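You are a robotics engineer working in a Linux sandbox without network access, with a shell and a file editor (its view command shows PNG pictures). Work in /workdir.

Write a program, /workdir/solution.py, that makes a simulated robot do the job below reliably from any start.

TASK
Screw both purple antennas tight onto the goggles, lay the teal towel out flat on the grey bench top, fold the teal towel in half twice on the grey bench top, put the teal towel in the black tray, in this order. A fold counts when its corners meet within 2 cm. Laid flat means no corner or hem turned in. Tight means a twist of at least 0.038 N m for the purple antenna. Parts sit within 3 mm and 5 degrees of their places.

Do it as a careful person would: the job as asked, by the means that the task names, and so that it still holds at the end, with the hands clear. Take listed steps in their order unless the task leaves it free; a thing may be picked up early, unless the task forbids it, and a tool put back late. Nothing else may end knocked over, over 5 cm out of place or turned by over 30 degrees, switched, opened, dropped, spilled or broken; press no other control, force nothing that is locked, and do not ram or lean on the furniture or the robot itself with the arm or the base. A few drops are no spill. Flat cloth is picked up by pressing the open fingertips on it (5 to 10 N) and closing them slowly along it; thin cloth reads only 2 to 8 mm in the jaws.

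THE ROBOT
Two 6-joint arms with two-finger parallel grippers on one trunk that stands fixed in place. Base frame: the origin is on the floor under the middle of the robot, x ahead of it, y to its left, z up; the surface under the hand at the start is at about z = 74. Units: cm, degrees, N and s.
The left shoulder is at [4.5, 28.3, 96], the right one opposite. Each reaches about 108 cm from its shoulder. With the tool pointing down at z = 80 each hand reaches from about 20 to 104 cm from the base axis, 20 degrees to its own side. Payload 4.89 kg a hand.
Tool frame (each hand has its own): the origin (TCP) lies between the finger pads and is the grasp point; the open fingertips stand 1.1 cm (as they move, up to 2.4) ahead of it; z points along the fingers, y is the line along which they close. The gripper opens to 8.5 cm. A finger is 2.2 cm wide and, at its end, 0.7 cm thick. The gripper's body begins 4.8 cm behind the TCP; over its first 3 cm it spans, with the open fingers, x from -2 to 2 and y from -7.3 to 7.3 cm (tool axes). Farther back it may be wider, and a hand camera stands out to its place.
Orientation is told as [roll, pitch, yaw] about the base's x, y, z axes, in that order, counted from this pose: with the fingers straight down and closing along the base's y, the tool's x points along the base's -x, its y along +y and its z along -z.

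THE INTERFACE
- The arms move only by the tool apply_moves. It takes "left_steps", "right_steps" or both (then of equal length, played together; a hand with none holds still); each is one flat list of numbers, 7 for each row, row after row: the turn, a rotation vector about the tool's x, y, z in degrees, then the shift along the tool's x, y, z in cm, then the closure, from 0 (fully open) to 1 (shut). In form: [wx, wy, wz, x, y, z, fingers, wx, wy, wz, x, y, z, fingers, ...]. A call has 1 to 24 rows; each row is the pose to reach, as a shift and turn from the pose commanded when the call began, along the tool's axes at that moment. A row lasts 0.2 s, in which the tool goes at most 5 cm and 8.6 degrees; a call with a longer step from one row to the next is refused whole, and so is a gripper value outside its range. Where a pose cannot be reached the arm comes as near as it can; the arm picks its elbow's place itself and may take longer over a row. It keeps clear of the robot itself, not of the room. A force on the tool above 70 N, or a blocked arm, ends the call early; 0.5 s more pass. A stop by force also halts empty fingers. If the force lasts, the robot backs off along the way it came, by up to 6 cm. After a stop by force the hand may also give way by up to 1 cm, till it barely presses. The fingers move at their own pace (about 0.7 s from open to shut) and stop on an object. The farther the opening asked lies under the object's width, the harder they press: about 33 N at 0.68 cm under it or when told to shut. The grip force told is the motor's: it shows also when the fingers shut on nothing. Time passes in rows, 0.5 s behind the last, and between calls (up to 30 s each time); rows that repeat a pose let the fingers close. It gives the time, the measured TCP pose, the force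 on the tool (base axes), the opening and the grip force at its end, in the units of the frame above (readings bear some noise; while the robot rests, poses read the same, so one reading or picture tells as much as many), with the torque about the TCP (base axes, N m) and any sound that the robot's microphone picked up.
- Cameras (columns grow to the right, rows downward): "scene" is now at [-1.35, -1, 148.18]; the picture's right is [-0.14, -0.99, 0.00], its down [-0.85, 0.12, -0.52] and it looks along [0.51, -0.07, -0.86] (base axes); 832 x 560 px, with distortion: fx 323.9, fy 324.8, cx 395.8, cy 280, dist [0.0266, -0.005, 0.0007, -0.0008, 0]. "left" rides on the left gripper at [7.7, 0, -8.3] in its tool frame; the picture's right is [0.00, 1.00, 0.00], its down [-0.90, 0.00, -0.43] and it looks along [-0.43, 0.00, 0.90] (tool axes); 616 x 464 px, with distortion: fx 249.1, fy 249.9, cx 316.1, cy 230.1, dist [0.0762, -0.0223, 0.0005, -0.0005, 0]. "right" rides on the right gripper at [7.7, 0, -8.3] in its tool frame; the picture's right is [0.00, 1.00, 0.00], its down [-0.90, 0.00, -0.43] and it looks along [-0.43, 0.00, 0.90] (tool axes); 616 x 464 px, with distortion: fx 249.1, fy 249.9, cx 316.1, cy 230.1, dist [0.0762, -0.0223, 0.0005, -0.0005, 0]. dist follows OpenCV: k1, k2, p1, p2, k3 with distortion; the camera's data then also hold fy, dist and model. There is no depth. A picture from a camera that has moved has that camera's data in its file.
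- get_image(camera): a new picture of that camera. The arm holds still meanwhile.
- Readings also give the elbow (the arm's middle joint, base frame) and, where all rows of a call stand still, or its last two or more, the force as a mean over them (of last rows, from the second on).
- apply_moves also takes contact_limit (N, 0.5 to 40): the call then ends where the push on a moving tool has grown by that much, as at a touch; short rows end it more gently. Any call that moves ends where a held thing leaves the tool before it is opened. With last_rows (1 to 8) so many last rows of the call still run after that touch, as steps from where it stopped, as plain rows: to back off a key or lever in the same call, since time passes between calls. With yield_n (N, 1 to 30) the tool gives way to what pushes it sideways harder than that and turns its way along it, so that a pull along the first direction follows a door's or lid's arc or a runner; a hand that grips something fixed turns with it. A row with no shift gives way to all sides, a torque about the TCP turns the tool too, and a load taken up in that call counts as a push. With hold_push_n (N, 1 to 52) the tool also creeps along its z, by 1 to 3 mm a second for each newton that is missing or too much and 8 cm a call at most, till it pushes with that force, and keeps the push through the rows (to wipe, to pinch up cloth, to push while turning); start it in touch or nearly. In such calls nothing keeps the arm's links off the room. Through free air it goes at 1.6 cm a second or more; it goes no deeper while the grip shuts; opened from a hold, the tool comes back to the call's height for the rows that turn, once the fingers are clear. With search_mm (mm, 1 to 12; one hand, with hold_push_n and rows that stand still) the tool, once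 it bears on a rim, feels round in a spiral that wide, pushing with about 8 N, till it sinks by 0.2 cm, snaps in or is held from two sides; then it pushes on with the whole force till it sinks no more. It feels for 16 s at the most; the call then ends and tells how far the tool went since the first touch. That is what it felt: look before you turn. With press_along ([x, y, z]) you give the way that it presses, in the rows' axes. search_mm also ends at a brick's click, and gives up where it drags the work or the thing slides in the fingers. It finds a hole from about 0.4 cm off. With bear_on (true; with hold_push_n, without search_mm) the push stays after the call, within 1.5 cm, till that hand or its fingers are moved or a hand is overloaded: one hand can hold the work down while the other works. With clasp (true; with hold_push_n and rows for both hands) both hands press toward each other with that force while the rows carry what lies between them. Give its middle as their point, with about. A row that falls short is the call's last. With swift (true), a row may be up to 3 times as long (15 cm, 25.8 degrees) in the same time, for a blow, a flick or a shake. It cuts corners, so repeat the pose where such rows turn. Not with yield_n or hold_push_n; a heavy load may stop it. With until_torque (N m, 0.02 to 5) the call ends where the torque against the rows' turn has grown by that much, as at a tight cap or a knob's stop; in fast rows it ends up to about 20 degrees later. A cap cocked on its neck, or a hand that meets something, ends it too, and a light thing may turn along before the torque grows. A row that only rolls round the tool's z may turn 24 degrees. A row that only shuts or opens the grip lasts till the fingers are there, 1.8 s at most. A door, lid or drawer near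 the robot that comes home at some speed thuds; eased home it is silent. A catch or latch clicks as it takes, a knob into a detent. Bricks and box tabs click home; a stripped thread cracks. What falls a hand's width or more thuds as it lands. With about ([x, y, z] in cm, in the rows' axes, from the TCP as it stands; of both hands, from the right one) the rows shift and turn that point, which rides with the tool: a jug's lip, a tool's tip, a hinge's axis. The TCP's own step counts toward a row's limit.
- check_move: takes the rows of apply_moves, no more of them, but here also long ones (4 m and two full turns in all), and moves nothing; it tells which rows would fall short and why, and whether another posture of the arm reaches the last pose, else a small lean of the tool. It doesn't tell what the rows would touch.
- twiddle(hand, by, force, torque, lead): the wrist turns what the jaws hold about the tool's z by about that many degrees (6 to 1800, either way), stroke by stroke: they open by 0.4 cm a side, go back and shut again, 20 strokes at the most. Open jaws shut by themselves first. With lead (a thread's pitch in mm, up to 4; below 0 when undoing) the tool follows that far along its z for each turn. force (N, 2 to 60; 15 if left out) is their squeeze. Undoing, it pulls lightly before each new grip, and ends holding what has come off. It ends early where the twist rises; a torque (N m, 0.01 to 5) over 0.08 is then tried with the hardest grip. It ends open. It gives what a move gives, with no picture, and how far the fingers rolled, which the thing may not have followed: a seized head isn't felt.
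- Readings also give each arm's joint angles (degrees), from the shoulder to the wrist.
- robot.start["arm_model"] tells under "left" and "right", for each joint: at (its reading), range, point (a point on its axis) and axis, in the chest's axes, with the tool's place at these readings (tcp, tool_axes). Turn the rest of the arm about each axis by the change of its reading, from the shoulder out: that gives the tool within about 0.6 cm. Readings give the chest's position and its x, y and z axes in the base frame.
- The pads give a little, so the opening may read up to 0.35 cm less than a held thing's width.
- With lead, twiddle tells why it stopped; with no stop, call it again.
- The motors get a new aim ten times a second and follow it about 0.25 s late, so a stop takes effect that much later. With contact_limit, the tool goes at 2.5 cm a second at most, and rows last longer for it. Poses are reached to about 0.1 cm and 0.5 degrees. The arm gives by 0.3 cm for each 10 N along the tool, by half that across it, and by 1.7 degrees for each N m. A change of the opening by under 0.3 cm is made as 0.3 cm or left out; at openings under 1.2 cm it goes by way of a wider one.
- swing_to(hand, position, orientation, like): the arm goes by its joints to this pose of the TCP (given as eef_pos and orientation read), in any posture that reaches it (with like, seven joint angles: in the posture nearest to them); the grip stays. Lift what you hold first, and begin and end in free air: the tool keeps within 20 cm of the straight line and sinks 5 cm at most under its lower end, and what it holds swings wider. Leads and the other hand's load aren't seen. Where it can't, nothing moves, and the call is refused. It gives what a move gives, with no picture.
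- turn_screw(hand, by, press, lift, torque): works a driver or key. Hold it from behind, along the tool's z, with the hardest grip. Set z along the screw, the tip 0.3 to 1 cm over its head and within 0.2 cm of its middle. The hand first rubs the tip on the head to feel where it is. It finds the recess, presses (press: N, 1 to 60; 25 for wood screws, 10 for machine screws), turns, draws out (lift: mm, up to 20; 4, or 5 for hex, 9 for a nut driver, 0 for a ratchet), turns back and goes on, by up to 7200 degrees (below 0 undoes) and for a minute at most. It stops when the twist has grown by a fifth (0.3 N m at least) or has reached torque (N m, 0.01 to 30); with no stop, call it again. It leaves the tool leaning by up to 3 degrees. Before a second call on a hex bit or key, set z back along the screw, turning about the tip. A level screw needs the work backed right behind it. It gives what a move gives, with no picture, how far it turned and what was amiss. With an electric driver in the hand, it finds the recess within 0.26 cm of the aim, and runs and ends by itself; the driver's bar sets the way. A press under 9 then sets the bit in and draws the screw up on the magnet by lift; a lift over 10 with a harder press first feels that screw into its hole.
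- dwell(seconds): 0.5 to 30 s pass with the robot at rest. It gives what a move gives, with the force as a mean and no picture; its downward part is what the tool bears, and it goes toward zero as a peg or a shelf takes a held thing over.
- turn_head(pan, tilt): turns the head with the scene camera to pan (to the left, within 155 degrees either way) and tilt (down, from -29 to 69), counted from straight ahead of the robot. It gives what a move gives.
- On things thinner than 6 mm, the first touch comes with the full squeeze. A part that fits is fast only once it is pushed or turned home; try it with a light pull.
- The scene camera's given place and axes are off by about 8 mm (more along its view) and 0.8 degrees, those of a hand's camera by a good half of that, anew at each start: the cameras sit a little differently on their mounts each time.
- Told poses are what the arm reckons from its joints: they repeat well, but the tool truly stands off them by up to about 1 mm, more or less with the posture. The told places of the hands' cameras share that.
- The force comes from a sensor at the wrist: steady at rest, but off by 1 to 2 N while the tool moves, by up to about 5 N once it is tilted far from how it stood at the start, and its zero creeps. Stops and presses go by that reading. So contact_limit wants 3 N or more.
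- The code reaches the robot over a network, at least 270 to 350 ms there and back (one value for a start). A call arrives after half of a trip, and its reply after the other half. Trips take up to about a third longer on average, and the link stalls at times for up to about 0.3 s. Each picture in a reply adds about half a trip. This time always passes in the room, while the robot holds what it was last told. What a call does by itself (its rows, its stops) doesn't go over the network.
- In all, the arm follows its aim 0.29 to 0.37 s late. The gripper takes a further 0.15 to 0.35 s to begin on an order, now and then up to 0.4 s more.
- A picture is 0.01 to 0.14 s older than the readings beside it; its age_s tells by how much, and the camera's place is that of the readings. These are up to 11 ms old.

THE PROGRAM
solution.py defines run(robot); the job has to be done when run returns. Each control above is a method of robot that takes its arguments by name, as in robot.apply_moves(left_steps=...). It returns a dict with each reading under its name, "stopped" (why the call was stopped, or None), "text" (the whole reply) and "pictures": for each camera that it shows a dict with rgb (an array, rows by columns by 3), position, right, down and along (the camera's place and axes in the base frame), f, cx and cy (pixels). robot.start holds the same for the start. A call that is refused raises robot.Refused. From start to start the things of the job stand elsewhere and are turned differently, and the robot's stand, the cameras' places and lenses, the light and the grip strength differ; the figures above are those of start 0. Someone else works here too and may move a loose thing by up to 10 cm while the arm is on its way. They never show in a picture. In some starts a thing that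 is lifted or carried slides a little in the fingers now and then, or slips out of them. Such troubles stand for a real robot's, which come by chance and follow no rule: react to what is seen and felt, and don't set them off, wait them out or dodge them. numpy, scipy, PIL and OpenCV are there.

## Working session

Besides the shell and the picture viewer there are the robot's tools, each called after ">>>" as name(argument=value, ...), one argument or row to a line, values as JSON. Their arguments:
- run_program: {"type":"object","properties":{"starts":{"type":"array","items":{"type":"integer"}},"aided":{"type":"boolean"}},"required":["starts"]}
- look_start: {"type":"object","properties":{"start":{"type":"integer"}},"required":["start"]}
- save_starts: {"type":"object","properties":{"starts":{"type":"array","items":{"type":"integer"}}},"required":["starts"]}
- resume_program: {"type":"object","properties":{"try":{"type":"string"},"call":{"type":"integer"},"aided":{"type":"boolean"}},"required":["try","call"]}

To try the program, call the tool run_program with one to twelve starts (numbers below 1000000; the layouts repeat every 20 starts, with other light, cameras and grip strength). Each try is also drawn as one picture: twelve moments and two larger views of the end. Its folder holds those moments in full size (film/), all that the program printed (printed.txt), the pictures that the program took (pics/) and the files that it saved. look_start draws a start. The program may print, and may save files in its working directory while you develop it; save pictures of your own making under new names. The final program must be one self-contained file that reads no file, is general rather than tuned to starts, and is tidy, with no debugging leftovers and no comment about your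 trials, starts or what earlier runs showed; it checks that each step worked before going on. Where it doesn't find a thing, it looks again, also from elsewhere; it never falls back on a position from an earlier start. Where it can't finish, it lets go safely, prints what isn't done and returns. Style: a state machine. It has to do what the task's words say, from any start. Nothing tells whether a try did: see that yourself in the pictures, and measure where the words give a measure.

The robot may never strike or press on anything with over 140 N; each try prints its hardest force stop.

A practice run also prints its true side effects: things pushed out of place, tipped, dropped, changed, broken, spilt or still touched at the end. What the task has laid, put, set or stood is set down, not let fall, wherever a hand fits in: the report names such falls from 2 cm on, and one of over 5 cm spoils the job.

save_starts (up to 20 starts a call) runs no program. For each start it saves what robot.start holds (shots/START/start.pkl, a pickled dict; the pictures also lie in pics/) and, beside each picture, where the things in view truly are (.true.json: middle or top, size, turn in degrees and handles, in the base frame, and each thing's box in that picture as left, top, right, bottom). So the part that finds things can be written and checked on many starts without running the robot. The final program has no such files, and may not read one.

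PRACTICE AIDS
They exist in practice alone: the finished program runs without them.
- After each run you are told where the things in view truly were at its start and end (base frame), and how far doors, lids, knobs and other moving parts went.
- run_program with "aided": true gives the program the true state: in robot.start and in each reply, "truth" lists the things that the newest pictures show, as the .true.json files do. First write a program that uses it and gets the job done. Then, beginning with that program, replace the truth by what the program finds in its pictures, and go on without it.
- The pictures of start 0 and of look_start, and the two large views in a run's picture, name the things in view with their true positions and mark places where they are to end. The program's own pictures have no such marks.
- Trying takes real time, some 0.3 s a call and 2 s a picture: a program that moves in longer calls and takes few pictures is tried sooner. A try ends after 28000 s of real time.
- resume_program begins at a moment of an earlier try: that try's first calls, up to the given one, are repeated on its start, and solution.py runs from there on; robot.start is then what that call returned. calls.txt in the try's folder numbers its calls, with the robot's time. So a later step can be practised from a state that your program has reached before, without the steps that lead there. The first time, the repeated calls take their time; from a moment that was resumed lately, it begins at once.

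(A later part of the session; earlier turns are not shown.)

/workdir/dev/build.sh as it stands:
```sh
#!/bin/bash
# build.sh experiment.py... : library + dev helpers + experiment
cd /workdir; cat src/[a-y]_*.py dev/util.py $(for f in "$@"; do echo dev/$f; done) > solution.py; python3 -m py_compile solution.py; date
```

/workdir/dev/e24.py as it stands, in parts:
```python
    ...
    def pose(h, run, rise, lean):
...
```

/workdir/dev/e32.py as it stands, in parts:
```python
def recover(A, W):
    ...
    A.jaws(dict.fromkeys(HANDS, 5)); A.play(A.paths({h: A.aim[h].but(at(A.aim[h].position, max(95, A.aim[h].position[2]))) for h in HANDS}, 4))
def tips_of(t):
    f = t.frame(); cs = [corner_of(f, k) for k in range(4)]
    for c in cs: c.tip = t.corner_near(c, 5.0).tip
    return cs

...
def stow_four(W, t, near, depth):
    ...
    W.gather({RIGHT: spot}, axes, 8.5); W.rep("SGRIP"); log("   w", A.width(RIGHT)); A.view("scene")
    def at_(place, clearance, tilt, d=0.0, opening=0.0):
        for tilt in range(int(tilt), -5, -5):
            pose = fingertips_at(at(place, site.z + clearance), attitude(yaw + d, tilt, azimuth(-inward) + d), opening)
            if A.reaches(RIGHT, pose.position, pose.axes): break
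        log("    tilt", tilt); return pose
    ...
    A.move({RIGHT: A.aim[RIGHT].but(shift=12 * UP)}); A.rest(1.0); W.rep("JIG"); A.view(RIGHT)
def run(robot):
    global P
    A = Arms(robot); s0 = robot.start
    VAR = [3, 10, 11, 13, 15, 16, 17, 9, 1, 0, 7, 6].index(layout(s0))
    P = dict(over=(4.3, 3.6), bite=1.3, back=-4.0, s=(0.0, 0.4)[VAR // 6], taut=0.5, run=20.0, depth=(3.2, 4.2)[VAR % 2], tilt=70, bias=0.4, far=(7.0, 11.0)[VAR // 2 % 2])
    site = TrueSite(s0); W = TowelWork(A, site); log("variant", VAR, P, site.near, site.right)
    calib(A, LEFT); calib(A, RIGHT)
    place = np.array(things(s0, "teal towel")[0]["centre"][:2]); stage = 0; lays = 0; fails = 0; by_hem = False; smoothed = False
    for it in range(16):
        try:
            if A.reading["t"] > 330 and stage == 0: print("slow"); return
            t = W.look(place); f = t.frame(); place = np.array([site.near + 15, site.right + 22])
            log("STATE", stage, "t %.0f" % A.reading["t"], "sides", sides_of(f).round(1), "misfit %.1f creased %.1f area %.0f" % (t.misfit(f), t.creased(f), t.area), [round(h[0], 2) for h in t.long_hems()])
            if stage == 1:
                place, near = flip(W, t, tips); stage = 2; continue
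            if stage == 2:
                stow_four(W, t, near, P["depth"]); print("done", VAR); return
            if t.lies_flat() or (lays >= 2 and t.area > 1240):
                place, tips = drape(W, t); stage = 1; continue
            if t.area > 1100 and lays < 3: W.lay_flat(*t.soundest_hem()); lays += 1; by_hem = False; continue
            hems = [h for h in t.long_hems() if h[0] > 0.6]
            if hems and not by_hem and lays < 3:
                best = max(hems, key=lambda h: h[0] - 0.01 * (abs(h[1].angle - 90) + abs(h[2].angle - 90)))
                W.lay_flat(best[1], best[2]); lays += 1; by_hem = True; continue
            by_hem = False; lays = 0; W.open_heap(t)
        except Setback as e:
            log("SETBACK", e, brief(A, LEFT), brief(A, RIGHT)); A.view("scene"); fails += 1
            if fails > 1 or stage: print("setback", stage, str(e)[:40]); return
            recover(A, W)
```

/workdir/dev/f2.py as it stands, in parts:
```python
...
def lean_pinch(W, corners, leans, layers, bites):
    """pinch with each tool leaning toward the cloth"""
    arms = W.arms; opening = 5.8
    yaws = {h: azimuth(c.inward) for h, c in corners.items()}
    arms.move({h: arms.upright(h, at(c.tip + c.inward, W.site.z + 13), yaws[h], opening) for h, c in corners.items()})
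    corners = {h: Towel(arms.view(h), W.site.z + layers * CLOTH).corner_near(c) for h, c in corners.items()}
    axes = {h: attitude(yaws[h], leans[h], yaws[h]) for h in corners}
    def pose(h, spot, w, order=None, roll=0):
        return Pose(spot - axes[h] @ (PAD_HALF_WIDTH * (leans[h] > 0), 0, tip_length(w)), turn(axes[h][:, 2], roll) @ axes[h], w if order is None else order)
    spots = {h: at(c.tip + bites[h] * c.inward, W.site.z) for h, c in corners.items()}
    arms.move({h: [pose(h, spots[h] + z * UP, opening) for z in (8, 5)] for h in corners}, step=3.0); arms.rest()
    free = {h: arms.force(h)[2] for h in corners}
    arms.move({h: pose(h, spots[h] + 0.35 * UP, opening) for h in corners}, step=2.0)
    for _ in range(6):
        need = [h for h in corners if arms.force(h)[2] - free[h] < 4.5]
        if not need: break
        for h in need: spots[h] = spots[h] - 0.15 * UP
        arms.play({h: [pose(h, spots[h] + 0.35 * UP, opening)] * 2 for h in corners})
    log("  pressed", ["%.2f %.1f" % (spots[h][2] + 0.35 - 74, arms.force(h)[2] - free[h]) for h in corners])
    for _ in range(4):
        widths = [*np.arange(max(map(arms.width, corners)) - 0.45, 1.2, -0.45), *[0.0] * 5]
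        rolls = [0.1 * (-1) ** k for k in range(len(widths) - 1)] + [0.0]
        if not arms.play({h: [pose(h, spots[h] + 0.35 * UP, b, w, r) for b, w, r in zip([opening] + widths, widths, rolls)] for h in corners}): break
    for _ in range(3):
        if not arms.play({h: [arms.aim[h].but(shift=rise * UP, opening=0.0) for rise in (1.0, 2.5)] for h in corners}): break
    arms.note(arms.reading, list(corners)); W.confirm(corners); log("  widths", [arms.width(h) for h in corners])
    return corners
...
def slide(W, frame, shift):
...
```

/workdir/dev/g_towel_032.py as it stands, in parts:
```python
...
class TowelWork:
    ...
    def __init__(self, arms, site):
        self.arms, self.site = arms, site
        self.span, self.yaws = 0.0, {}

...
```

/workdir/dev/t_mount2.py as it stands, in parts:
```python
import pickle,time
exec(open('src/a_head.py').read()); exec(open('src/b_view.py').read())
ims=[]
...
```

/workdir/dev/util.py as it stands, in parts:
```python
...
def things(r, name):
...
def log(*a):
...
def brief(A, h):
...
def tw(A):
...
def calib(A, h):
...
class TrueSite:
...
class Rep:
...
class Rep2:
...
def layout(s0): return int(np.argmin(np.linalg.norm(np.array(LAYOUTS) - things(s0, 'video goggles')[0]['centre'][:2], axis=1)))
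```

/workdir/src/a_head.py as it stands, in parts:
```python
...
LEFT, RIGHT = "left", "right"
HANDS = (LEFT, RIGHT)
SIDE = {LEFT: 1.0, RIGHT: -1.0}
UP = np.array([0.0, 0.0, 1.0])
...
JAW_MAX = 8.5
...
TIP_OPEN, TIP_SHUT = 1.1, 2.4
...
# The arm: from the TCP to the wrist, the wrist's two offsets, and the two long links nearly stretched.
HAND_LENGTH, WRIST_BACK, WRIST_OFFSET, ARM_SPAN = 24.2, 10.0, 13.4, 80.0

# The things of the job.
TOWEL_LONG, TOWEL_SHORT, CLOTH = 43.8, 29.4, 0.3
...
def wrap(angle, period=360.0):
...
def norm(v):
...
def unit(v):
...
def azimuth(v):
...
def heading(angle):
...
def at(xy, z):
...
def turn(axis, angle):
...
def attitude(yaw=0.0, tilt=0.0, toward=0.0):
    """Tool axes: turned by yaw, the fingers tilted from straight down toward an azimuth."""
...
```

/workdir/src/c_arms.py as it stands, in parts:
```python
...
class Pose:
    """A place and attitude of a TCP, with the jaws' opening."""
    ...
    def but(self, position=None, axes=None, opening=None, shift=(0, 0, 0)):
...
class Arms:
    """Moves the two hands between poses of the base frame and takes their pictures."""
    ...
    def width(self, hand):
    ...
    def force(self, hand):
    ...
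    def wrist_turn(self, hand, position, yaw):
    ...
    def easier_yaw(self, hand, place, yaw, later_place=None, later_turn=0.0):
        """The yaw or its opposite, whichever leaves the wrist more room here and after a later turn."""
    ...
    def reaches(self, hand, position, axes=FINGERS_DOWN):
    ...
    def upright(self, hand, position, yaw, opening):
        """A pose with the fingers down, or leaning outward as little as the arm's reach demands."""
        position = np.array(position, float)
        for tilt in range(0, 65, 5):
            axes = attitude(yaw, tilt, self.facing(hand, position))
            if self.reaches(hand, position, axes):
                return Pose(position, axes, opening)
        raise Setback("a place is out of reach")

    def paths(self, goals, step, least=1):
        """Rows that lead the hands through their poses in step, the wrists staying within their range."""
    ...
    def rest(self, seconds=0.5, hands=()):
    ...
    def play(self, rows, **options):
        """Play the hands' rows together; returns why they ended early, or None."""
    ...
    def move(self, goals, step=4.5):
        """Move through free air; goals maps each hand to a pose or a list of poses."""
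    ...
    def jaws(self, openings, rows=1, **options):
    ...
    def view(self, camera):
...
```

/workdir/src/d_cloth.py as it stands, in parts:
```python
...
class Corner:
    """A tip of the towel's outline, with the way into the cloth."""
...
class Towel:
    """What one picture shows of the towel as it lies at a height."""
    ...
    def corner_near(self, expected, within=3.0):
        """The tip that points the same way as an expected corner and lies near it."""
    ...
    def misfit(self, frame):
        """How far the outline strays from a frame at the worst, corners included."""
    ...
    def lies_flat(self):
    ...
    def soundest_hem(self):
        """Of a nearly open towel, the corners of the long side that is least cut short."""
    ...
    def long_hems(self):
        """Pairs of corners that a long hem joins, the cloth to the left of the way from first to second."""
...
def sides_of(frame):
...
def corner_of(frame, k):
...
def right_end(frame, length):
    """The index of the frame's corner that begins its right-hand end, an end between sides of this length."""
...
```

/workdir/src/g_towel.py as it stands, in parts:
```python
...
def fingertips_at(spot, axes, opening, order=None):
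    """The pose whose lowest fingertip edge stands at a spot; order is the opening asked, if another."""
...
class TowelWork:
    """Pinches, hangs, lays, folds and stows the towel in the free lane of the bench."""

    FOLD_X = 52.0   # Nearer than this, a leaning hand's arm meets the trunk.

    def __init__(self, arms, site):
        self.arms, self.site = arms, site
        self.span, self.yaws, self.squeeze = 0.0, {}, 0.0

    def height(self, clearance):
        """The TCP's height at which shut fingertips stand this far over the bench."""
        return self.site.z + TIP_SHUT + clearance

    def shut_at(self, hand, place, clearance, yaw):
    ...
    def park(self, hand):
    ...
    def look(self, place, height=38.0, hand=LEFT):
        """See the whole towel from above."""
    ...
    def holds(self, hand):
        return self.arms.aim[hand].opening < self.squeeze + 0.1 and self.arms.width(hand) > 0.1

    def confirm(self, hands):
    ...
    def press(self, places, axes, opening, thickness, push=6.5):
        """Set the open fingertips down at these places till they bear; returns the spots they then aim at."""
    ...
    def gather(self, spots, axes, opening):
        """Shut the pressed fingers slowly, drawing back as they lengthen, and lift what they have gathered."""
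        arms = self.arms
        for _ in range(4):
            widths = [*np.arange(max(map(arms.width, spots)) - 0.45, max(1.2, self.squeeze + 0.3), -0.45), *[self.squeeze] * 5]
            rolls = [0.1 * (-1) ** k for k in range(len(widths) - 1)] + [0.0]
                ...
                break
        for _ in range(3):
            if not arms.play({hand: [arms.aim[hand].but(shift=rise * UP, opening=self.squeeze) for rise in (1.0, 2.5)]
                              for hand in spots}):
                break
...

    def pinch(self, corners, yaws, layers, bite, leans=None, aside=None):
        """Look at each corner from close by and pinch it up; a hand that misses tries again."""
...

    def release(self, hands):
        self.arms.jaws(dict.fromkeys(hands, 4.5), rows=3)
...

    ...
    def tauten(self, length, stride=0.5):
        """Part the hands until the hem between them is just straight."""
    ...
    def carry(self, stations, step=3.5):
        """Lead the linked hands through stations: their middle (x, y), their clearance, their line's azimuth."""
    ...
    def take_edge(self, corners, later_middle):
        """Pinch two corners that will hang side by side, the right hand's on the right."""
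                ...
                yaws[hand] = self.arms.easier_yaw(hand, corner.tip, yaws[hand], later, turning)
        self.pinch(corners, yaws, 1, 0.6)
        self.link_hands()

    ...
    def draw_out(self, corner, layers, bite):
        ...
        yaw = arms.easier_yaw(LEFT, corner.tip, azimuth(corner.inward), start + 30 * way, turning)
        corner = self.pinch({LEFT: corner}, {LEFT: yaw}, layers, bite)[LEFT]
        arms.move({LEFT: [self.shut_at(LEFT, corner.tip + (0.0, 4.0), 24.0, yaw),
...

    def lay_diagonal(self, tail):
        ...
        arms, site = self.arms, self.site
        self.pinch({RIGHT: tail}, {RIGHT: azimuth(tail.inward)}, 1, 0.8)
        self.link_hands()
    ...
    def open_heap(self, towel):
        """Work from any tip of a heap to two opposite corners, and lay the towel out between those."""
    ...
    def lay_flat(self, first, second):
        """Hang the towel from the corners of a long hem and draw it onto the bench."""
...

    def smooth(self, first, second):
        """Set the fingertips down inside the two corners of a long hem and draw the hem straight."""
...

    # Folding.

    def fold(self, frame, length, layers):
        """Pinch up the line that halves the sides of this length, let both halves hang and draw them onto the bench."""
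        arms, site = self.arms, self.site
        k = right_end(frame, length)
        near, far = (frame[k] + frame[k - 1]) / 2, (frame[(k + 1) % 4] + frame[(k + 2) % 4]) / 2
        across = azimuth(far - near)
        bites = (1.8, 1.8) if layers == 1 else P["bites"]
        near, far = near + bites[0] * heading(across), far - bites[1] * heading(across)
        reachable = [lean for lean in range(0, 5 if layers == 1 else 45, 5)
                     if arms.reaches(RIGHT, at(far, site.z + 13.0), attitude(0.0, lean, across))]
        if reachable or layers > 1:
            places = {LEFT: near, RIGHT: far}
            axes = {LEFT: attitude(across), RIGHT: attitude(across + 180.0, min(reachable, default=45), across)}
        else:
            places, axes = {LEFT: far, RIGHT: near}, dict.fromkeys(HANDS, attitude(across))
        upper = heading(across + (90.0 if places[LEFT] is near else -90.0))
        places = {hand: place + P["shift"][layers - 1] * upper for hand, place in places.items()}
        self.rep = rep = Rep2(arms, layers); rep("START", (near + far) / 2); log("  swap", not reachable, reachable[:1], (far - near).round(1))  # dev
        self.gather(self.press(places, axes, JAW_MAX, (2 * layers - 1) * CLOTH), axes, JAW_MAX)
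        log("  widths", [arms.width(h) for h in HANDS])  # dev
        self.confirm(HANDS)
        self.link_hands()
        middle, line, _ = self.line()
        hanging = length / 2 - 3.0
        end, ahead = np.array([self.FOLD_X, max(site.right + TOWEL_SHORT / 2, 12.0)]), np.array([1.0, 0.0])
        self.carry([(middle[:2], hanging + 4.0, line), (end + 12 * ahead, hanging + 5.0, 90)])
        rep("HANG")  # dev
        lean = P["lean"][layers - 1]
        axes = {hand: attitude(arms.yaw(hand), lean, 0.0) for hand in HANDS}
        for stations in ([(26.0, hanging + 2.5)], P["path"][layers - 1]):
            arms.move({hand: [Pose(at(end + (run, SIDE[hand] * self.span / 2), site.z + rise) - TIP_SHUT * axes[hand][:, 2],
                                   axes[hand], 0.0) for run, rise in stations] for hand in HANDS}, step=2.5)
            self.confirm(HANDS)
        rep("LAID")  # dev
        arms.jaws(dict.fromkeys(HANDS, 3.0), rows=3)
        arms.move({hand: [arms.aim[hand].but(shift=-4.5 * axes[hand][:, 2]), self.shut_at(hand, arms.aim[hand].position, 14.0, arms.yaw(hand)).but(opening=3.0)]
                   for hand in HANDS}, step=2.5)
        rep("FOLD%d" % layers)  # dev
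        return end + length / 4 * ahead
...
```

```bash
cd /workdir; cp src/g_towel.py dev/g_towel_043.py; python3 - <<'E'
s=open('src/g_towel.py').read()
s=s.replace('''    FOLD_X = 52.0   # Nearer than this, a leaning hand's arm meets the trunk.

''','')
s=s.replace('self.span, self.yaws, self.squeeze = 0.0, {}, 0.0','self.span, self.yaws = 0.0, {}')
s=s.replace('self.arms.aim[hand].opening < self.squeeze + 0.1 and','self.arms.aim[hand].opening < 0.1 and')
s=s.replace('max(1.2, self.squeeze + 0.3), -0.45), *[self.squeeze] * 5]','1.2, -0.45), *[0.0] * 5]')
s=s.replace('opening=self.squeeze)','opening=0.0)')
old=s[s.index('    def pinch('):s.index('    def release(')]
new='''    def pinch(self, corners, yaws, layers, bites, leans=None, aside=0.0):
        """Look at each corner from close by and pinch it up; a hand that misses tries again.

        For a deep bite the fingers land on the bare bench beside the tip and slide in, so that no layer stays behind.
        """
        arms, corners, leans = self.arms, dict(corners), leans or {}
        opening = min(2 * max(bites.values()) + 3.8, JAW_MAX)
        for attempt in range(3):
            hands = [hand for hand in corners if not self.holds(hand)]
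            if not hands:
                break
            if attempt:
                self.release(hands)
            above = {hand: at(corners[hand].tip + corners[hand].inward, self.site.z + 13) for hand in hands}
            axes = {hand: attitude(yaws[hand], leans[hand], azimuth(corners[hand].inward)) if hand in leans
                    else arms.upright(hand, above[hand], yaws[hand], opening).axes for hand in hands}
            arms.move({hand: Pose(above[hand], axes[hand], opening) for hand in hands})
            places, slides = {}, {}
            for hand in hands:
                corner = Towel(arms.view(hand), self.site.z + min(layers, 3) * CLOTH).corner_near(corners[hand], 4.0)
                depth = bites[hand] + 0.3 * (corner.angle < 75) + 0.2 * (hand in leans) + 0.5 * attempt
                corners[hand], slides[hand] = corner, (depth - 0.6) * (bites[hand] > 1.8) * corner.inward
                places[hand] = corner.tip + depth * corner.inward - slides[hand] + (hand == LEFT) * aside
            spots = self.press(places, axes, opening, 0.0, 6.5 if layers == 1 else 4.5)
            if any(slide.any() for slide in slides.values()):
                spots = {hand: spot + at(slides[hand], 0.0) for hand, spot in spots.items()}
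                arms.move({hand: fingertips_at(spots[hand], axes[hand], opening) for hand in hands}, step=0.5)
            self.gather(spots, axes, opening)
            for h in hands: c = corners[h]; d = min(np.array(tw(arms)[0]) - arms.aim[h].position, key=norm); log("PQ", h, attempt, layers, "ang %.0f w %.2f along %.1f lat %.1f z %.1f" % (c.angle, arms.width(h), d[:2] @ c.inward, np.cross(c.inward, d[:2]), d[2]), "t", arms.reading["t"])  # dev
        self.confirm(corners)
        return corners

    def drag(self, hand, place, shift, yaw):
        """Bear lightly on the folded towel at a place and slide it."""
        arms = self.arms
        above = arms.upright(hand, at(place, self.site.z + 12.0), yaw, 2.5)
        arms.move({hand: above})
        arms.move({hand: fingertips_at(at(place, self.site.z + 5.0), above.axes, 2.5)})
        arms.play(arms.paths({hand: fingertips_at(at(place, self.site.z + 1.2), above.axes, 2.5)}, 0.3), contact_limit=3.0)
        arms.rest(hands=[hand]); log("  drag z %.1f" % arms.aim[hand].position[2], arms.force(hand))  # dev
        end = arms.upright(hand, arms.aim[hand].position + at(shift, 0.0), yaw, 2.5)
        arms.move({hand: end}, step=0.8)
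        arms.move({hand: end.but(shift=12 * UP)})

'''
s=s.replace(old,new)
s=s.replace('self.pinch(corners, yaws, 1, 0.6)','self.pinch(corners, yaws, 1, dict.fromkeys(HANDS, 0.6))')
s=s.replace('{LEFT: yaw}, layers, bite)[LEFT]','{LEFT: yaw}, layers, {LEFT: bite})[LEFT]')
s=s.replace('{RIGHT: azimuth(tail.inward)}, 1, 0.8)','{RIGHT: azimuth(tail.inward)}, 1, {RIGHT: 0.8})')
s=s[:s.index('    def smooth(')]+'''    # Folding.

    def fold_once(self, towel):
        """Hang the towel from a short hem, drape it onto the bench and bring that hem back onto the other one.

        Returns the place of the corners that then lie at the left.
        """
        arms, site, frame = self.arms, self.site, towel.frame()
        k, ahead = right_end(frame, TOWEL_LONG), np.array([1.0, 0.0])
        start = np.array([max(site.front - 2.0, 40.0), max(site.right - 3.0, 4.5) + TOWEL_SHORT / 2])
        rep = Rep2(arms, 1)  # dev
        self.take_edge({LEFT: corner_of(frame, k), RIGHT: corner_of(frame, k + 1)}, start)
        middle, line, _ = self.line()
        self.carry([(middle[:2] + 3 * heading(line - 90), 14.0, line), (start + 6 * ahead, TOWEL_LONG + 4, 90),
                    (start, TOWEL_LONG + 2, 90)], step=4.5)
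        self.tauten(TOWEL_SHORT)
        self.carry([(start + run * ahead, clearance, 90)
                    for run, clearance in ((6, TOWEL_LONG - 6), (28, 23), (42, 17), (24, 12), (19, 9))])
        tips = {hand: Towel(arms.view(hand), site.z + CLOTH).corner_near(
            Corner(start + (9.0, SIDE[hand] * TOWEL_SHORT / 2), (1.0, -SIDE[hand])), 9.0).tip for hand in HANDS}
        line = azimuth(tips[LEFT] - tips[RIGHT])
        back = heading(line - 90)
        self.span += 0.5
        end = tips[LEFT] + (P["s"] - self.span / 2) * heading(line) - 0.1 * back
        self.carry([(end + run * back, clearance, line) for run, clearance in ((4, 5), (1.2, 2.1), (0, 0.6))], step=1.5)
        self.release(HANDS)
        rep("FOLD1", tips[LEFT])  # dev
        return tips[LEFT]

    def turn_over(self, towel, goal):
        """Take the right end of the halved towel and lay it over to the left, its loose corners well past the goal.

        Returns the way of the turn.
        """
        arms, site, frame = self.arms, self.site, towel.frame()
        k = right_end(frame, TOWEL_SHORT)
        way = unit(frame[k - 1] - frame[k] + frame[(k + 2) % 4] - frame[(k + 1) % 4])
        across = heading(azimuth(way) - 90.0)
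        corners = {LEFT: corner_of(frame, k), RIGHT: corner_of(frame, k + 1)}
        yaws = {hand: azimuth(corner.inward) for hand, corner in corners.items()}
        self.rep = rep = Rep(arms, goal, way, across); rep("START")  # dev
        tip = self.pinch(corners, yaws, 2, {LEFT: 2.2, RIGHT: 1.0}, leans={RIGHT: 15.0}, aside=0.5 * way)[LEFT].tip
        rep("GRIP")  # dev
        middle, crease, held = (goal + tip) / 2, arms.aim[RIGHT].position[:2], arms.aim[LEFT].axes
        trail = azimuth(across - way) - 14.0
        roll = Rotation.from_matrix(attitude(trail + 180.0, 50.0, trail) @ held.T).as_rotvec()

        def loose(angle, radius):
            rolled, late = min(1.0, angle / 125.0), np.clip((angle - 70) / 90, 0, 1)
            axes, (run, rise) = Rotation.from_rotvec(rolled * roll).as_matrix() @ held, radius * heading(180 - angle)
            place = middle + (run + 4.3 * late) * way + (1.7 + 3.0 * rolled + 3.6 * late) * across
            return Pose(at(place, site.z + 1.5 + rise) - (TIP_SHUT - 0.4) * axes[:, 2], axes, 0.0)

        def creased(run, clearance):
            return self.shut_at(RIGHT, crease + run * way, clearance, yaws[RIGHT])

        arms.move({LEFT: [loose(*station) for station in ((20, 12.5), (45, 11.7), (70, 10.5), (95, 10.1), (120, 10.1), (145, 10.1))],
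                   RIGHT: [creased(*station) for station in ((2, 5.5), (6, 10), (11, 12), (15, 11.7), (17.5, 10), (19.7, 7.2))]},
                  step=2.5)
        self.confirm(HANDS)
        arms.move({LEFT: loose(152, 10.2), RIGHT: creased(20.0, 4.0)}, step=2.0)
        self.release([RIGHT])
        arms.move({LEFT: loose(167, 10.7)}, step=1.5)
        self.confirm([LEFT])
        arms.jaws({LEFT: 7.0}, rows=4)
        arms.move({LEFT: [arms.aim[LEFT].but(shift=2.5 * UP),
                          arms.aim[LEFT].but(shift=11 * UP, axes=attitude(trail + 194.0, 10.0, trail))], **self.park(RIGHT)})
        rep("FLIP")  # dev
        return way

    def match_corners(self, loose, goal, way):
        """Take the upper corners where they overshoot, peel them back and lay them on the lower ones."""
        arms, across, bite = self.arms, heading(azimuth(way) - 90.0), P["bite"]
        inward = azimuth(across - way)
        self.pinch({LEFT: Corner(loose, heading(inward - 22.0))}, {LEFT: inward - 22.0}, 2, {LEFT: bite})
        self.rep("REGRIP")  # dev
        yaw = inward - 8.0
        arms.move({LEFT: [self.shut_at(LEFT, goal + run * way + aside * across, clearance, yaw) for run, aside, clearance
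                          in ((1.0, 5.0, 7.0), (-5.0, 5.0, 10.5), *P["peel"], (-6.5, 4.5, 9.0))]}, step=2.5)
        self.confirm([LEFT])
        self.rep("BACK")  # dev
        goal = Towel(arms.view(LEFT), self.site.z + 2 * CLOTH).corner_near(Corner(goal, heading(inward)), 5.0).tip
        end = goal + 0.3 * across + bite * heading(yaw)
        arms.move({LEFT: [self.shut_at(LEFT, end + run * heading(inward - 15.0), clearance, yaw)
                          for run, clearance in ((3.0, 6.0), (0.8, 2.8), (0.0, 1.3))]}, step=1.5)
        self.rep("LAID")  # dev
        self.release([LEFT])
        self.rep("FOLD2")  # dev
        return goal

    # Stowing.

    def stow(self, towel, near):
        """Pinch all four corners, carry the towel by them and draw it into the tray."""
        arms, site, frame = self.arms, self.site, towel.frame()
        k = int(np.argmin(np.linalg.norm(frame - near, axis=1)))
        corner, bite = towel.corner_near(corner_of(frame, k), 6.0), P["depth"]
        long_side = max(frame[(k + 1) % 4] - frame[k], frame[k - 1] - frame[k], key=norm)
        body = frame.mean(axis=0) - corner.tip - bite * corner.inward
        if not arms.reaches(RIGHT, at(corner.tip + 1.0, site.z + 13.0)):
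            shift = np.array([min(0.0, max(site.near + 3.0, 48.0) - corner.tip[0]), -8.0])
            self.drag(LEFT, frame.mean(axis=0), shift, azimuth(long_side) + 90.0)
            corner.tip += shift
            self.rep.o = self.rep.o + shift; self.rep("DRAG")  # dev
        arms.move(self.park(LEFT))
        turning = wrap(site.tray_heading - azimuth(long_side))
        end = site.tray - turn(UP, turning)[:2, :2] @ body + 1.5 * heading(site.tray_heading)
        trail, length = heading(azimuth(body) + turning), 2 * norm(body) + bite
        start, outward = end + length * trail, azimuth(-corner.inward)
        yaw = min((outward, outward + 180.0), key=lambda yaw: max(
            abs(arms.wrist_turn(RIGHT, place, yaw + turned)) for place, turned in ((corner.tip, 0.0), (start, turning), (end, turning))))
        grip = self.pinch({RIGHT: corner}, {RIGHT: yaw}, 4, {RIGHT: bite})[RIGHT].tip + bite * corner.inward
        self.rep("SGRIP")  # dev

        def leaning(place, clearance, lean, turned=turning):
            poses = (fingertips_at(at(place, site.z + clearance), attitude(yaw + turned, tilt, outward + turned), 0.0)
                     for tilt in range(lean, 0, -5))
            return next((pose for pose in poses if arms.reaches(RIGHT, pose.position, pose.axes)),
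                        None) or self.shut_at(RIGHT, place, clearance, yaw + turned)

        arms.move({RIGHT: [leaning(grip + shift, clearance, lean, 0.0) for shift, clearance, lean in (
            ((-1, 0), 6, 25), ((-3, -2), 14, 50), ((-3, -6), 24, 70), ((-1, -10), length + 11, 70))]}, step=3.0)
        self.rep("HANG")  # dev
        arms.move({RIGHT: [leaning(start - 2 * trail, length + 11, 70), leaning(start, length + 2, 70)]}, step=3.5)
        self.confirm([RIGHT])
        arms.move({RIGHT: [leaning(start - 6 * trail, length - 5, 70), leaning(end + 6 * trail, 8, 35),
                           leaning(end + 1.5 * trail, 3, 0), leaning(end, 0.9, 0)]}, step=2.5)
        inward = heading(outward + turning + 180.0)
        self.rep.o = end - bite * inward; self.rep.w, self.rep.a = heading(azimuth(self.rep.w) + turning), heading(azimuth(self.rep.a) + turning); self.rep("STOWED")  # dev
        arms.jaws({RIGHT: 7.0}, rows=4)
        arms.move({RIGHT: [arms.aim[RIGHT].but(shift=5 * UP), arms.upright(RIGHT, at(end, site.z + 16), yaw + turning, JAW_MAX)]})
        return Corner(end - bite * inward, inward)

    def square_up(self, corner):
        """Slide the towel into the tray's corner, where the walls bring its four corners level."""
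        site = self.site
        tip = Towel(self.arms.view(RIGHT), site.z + 2.0).corner_near(corner, 6.0).tip
        nook = site.tray - np.sign(corner.inward) * (14.0, 10.5)
        self.rep.o = nook; self.rep("NOOK")  # dev
        place = tip + 7.0 * corner.inward
        self.drag(RIGHT, place, nook - tip - P["push"] * corner.inward, self.arms.easier_yaw(RIGHT, place, 0.0))
        self.rep("JIG"); self.arms.view(RIGHT)  # dev
'''
open('src/g_towel.py','w').write(s)
s=open('src/c_arms.py').read()
s=s.replace('''        """A pose with the fingers down, or leaning outward as little as the arm's reach demands."""
        position = np.array(position, float)
''','''        """A pose with the fingers down, or leaning as little as the arm's reach demands."""
        position = np.array(position, float)
        out = position[:2] - self.root[hand][:2]
        cramped = ARM_NEAR - 0.4 * max(position[2] - self.root[hand][2] + 17.0, 0.0) - norm(out)
        if cramped > 0:
            return Pose(position, attitude(yaw, np.degrees(np.arcsin(min(cramped / HAND_LENGTH, 0.8))), azimuth(-out)), opening)
''')
open('src/c_arms.py','w').write(s)
s=open('src/a_head.py').read()
s=s.replace('''13.4, 80.0
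''','''13.4, 80.0
ARM_NEAR = 30.5  # Low over the bench the wrist comes no nearer to the arm's root.
''')
open('src/a_head.py','w').write(s)
e=open('dev/e32.py').read()
open('dev/e33.py','w').write(e[:e.index('def tips_of')]+'''def run(robot):
    global P
    A = Arms(robot); s0 = robot.start
    VAR = [3, 10, 11, 13, 15, 16, 17, 9, 1, 0, 7, 6].index(layout(s0))
    P = dict(s=0.5, bite=2.0, peel=(((-11, 4.5, 10), (-13, 4.5, 8.5)), ((-9, 4.5, 10.5),))[VAR % 2], depth=3.8, push=2.0)
    site = TrueSite(s0); W = TowelWork(A, site); log("variant", VAR, P, site.near, site.right)
    calib(A, LEFT); calib(A, RIGHT)
    place = np.array(things(s0, "teal towel")[0]["centre"][:2]); stage = 0; lays = 0; fails = 0; by_hem = False
    for it in range(16):
        try:
            if A.reading["t"] > 270 and stage == 0: print("slow"); return
            t = W.look(place); f = t.frame(); place = np.array([site.near + 15, site.right + 22])
            log("STATE", stage, "t %.0f" % A.reading["t"], "sides", sides_of(f).round(1), "misfit %.1f creased %.1f area %.0f" % (t.misfit(f), t.creased(f), t.area), [round(h[0], 2) for h in t.long_hems()])
            if stage == 1:
                way = W.turn_over(t, goal); across = heading(azimuth(way) - 90)
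                goal = W.match_corners(goal + 5.5 * way + 3.5 * across, goal, way); place = goal + (11, -7); stage = 2; continue
            if stage == 2:
                W.square_up(W.stow(t, goal)); print("done", VAR); return
            if t.lies_flat() or (lays >= 2 and t.area > 1240):
                goal = W.fold_once(t); place = goal + (11, -15); stage = 1; continue
            if t.area > 1100 and lays < 3: W.lay_flat(*t.soundest_hem()); lays += 1; by_hem = False; continue
            hems = [h for h in t.long_hems() if h[0] > 0.6]
            if hems and not by_hem and lays < 3:
                best = max(hems, key=lambda h: h[0] - 0.01 * (abs(h[1].angle - 90) + abs(h[2].angle - 90)))
                W.lay_flat(best[1], best[2]); lays += 1; by_hem = True; continue
            by_hem = False; lays = 0; W.open_heap(t)
        except Setback as e:
            log("SETBACK", e, brief(A, LEFT), brief(A, RIGHT)); A.view("scene"); fails += 1
            if fails > 2 or stage: print("setback", stage, str(e)[:40]); return
            recover(A, W)
''')
E
dev/build.sh e33.py; grep -E "SETBACK|STOP|PQ|TAIL|STATE" runs/043_start3/log.txt | cut -c1-220
```

```text
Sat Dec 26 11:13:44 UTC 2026
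STATE 0 t 7 sides [21.4 17.4 12.4 24.6] misfit 4.9 creased 86.6 area 294 []
PQ left 0 2 1.5 ang 107 w 0.72 along 0.9 lat 0.2 z -2.1 t 23.0
TAIL [49.  16.3] 73 59 len 40.8 ([[49.1, 17.1, 74.3], [54.1, 30.7, 74.3], [64.3, 53.0, 76.3], [49.3, 30.5, 76.6]], 0.41, 79.6)
PQ left 0 1 0.8 ang 73 w 0.48 along 0.9 lat 0.0 z -2.2 t 62.1
TAIL [56.3 16.5] 93 55 len 38.4 ([[64.1, 53.3, 76.0], [57.3, 37.9, 74.3], [61.0, 17.7, 77.4], [45.3, 20.8, 75.2]], 0.35, 80.3)
PQ left 0 1 0.8 ang 93 w 0.43 along 2.1 lat -1.6 z -0.5 t 104.6
TAIL [46.3 13.7] 98 60 len 44.2 ([[46.0, 13.4, 74.6], [53.0, 25.8, 77.3], [61.3, 53.4, 78.0], [57.4, 33.4, 74.2]], 0.36, 79.0)
PQ right 0 1 0.8 ang 98 w 0.53 along -0.5 lat -0.0 z -0.3 t 136.3
STATE 0 t 153 sides [45.6 20.3 37.7 24.6] misfit 13.1 creased 37.8 area 695 [0.33]
STOP stopped in row 16 (left hand): the force on the tool passed its limit at 70 N (the readings are from after the stop); the commanded pose is  t: 167.4 | left_eef_pos: [36.26, 39.88, 76.41] | left_orientation: [-0.1, 
PQ left 0 2 1.5 ang 75 w 0.60 along -1.6 lat 0.1 z -2.0 t 170.8
TAIL [58.4 22.1] 125 123 len 32.4 ([[46.1, 25.8, 74.3], [44.1, 29.0, 75.2], [65.1, 55.2, 76.5], [55.6, 28.1, 77.8]], 0.31, 80.0)
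PQ left 0 1 0.8 ang 125 w 0.43 along 7.0 lat -1.7 z -0.5 t 207.5
STOP stopped in row 23 (left hand): the held thing left the tool; the commanded pose is now the measured one 
SETBACK a move was stopped: stopped in row 23 (left hand): the held thing left the tool; the commanded pose is now the measured one t 212.8 [41.17, -3.74, 126.44] [0.1, -0.4, 67.9] F [-0.2, -0.1, -0.8] w 0.00 gf 34.6 sto
STATE 0 t 222 sides [14.  21.1 19.2 18.2] misfit 6.0 creased 21.2 area 292 []
SETBACK a corner of the towel is not where it was t 225.2 [46.14, 3.5, 87.08] [0.0, 0.1, 2.9] F [0.6, -0.3, -0.3] w 6.79 gf 0.1  t 225.2 [44.93, -40.96, 104.04] [-0.1, -0.2, 0.1] F [-1.0, -0.2, -1.1] w 8.52 gf 0.0 
```

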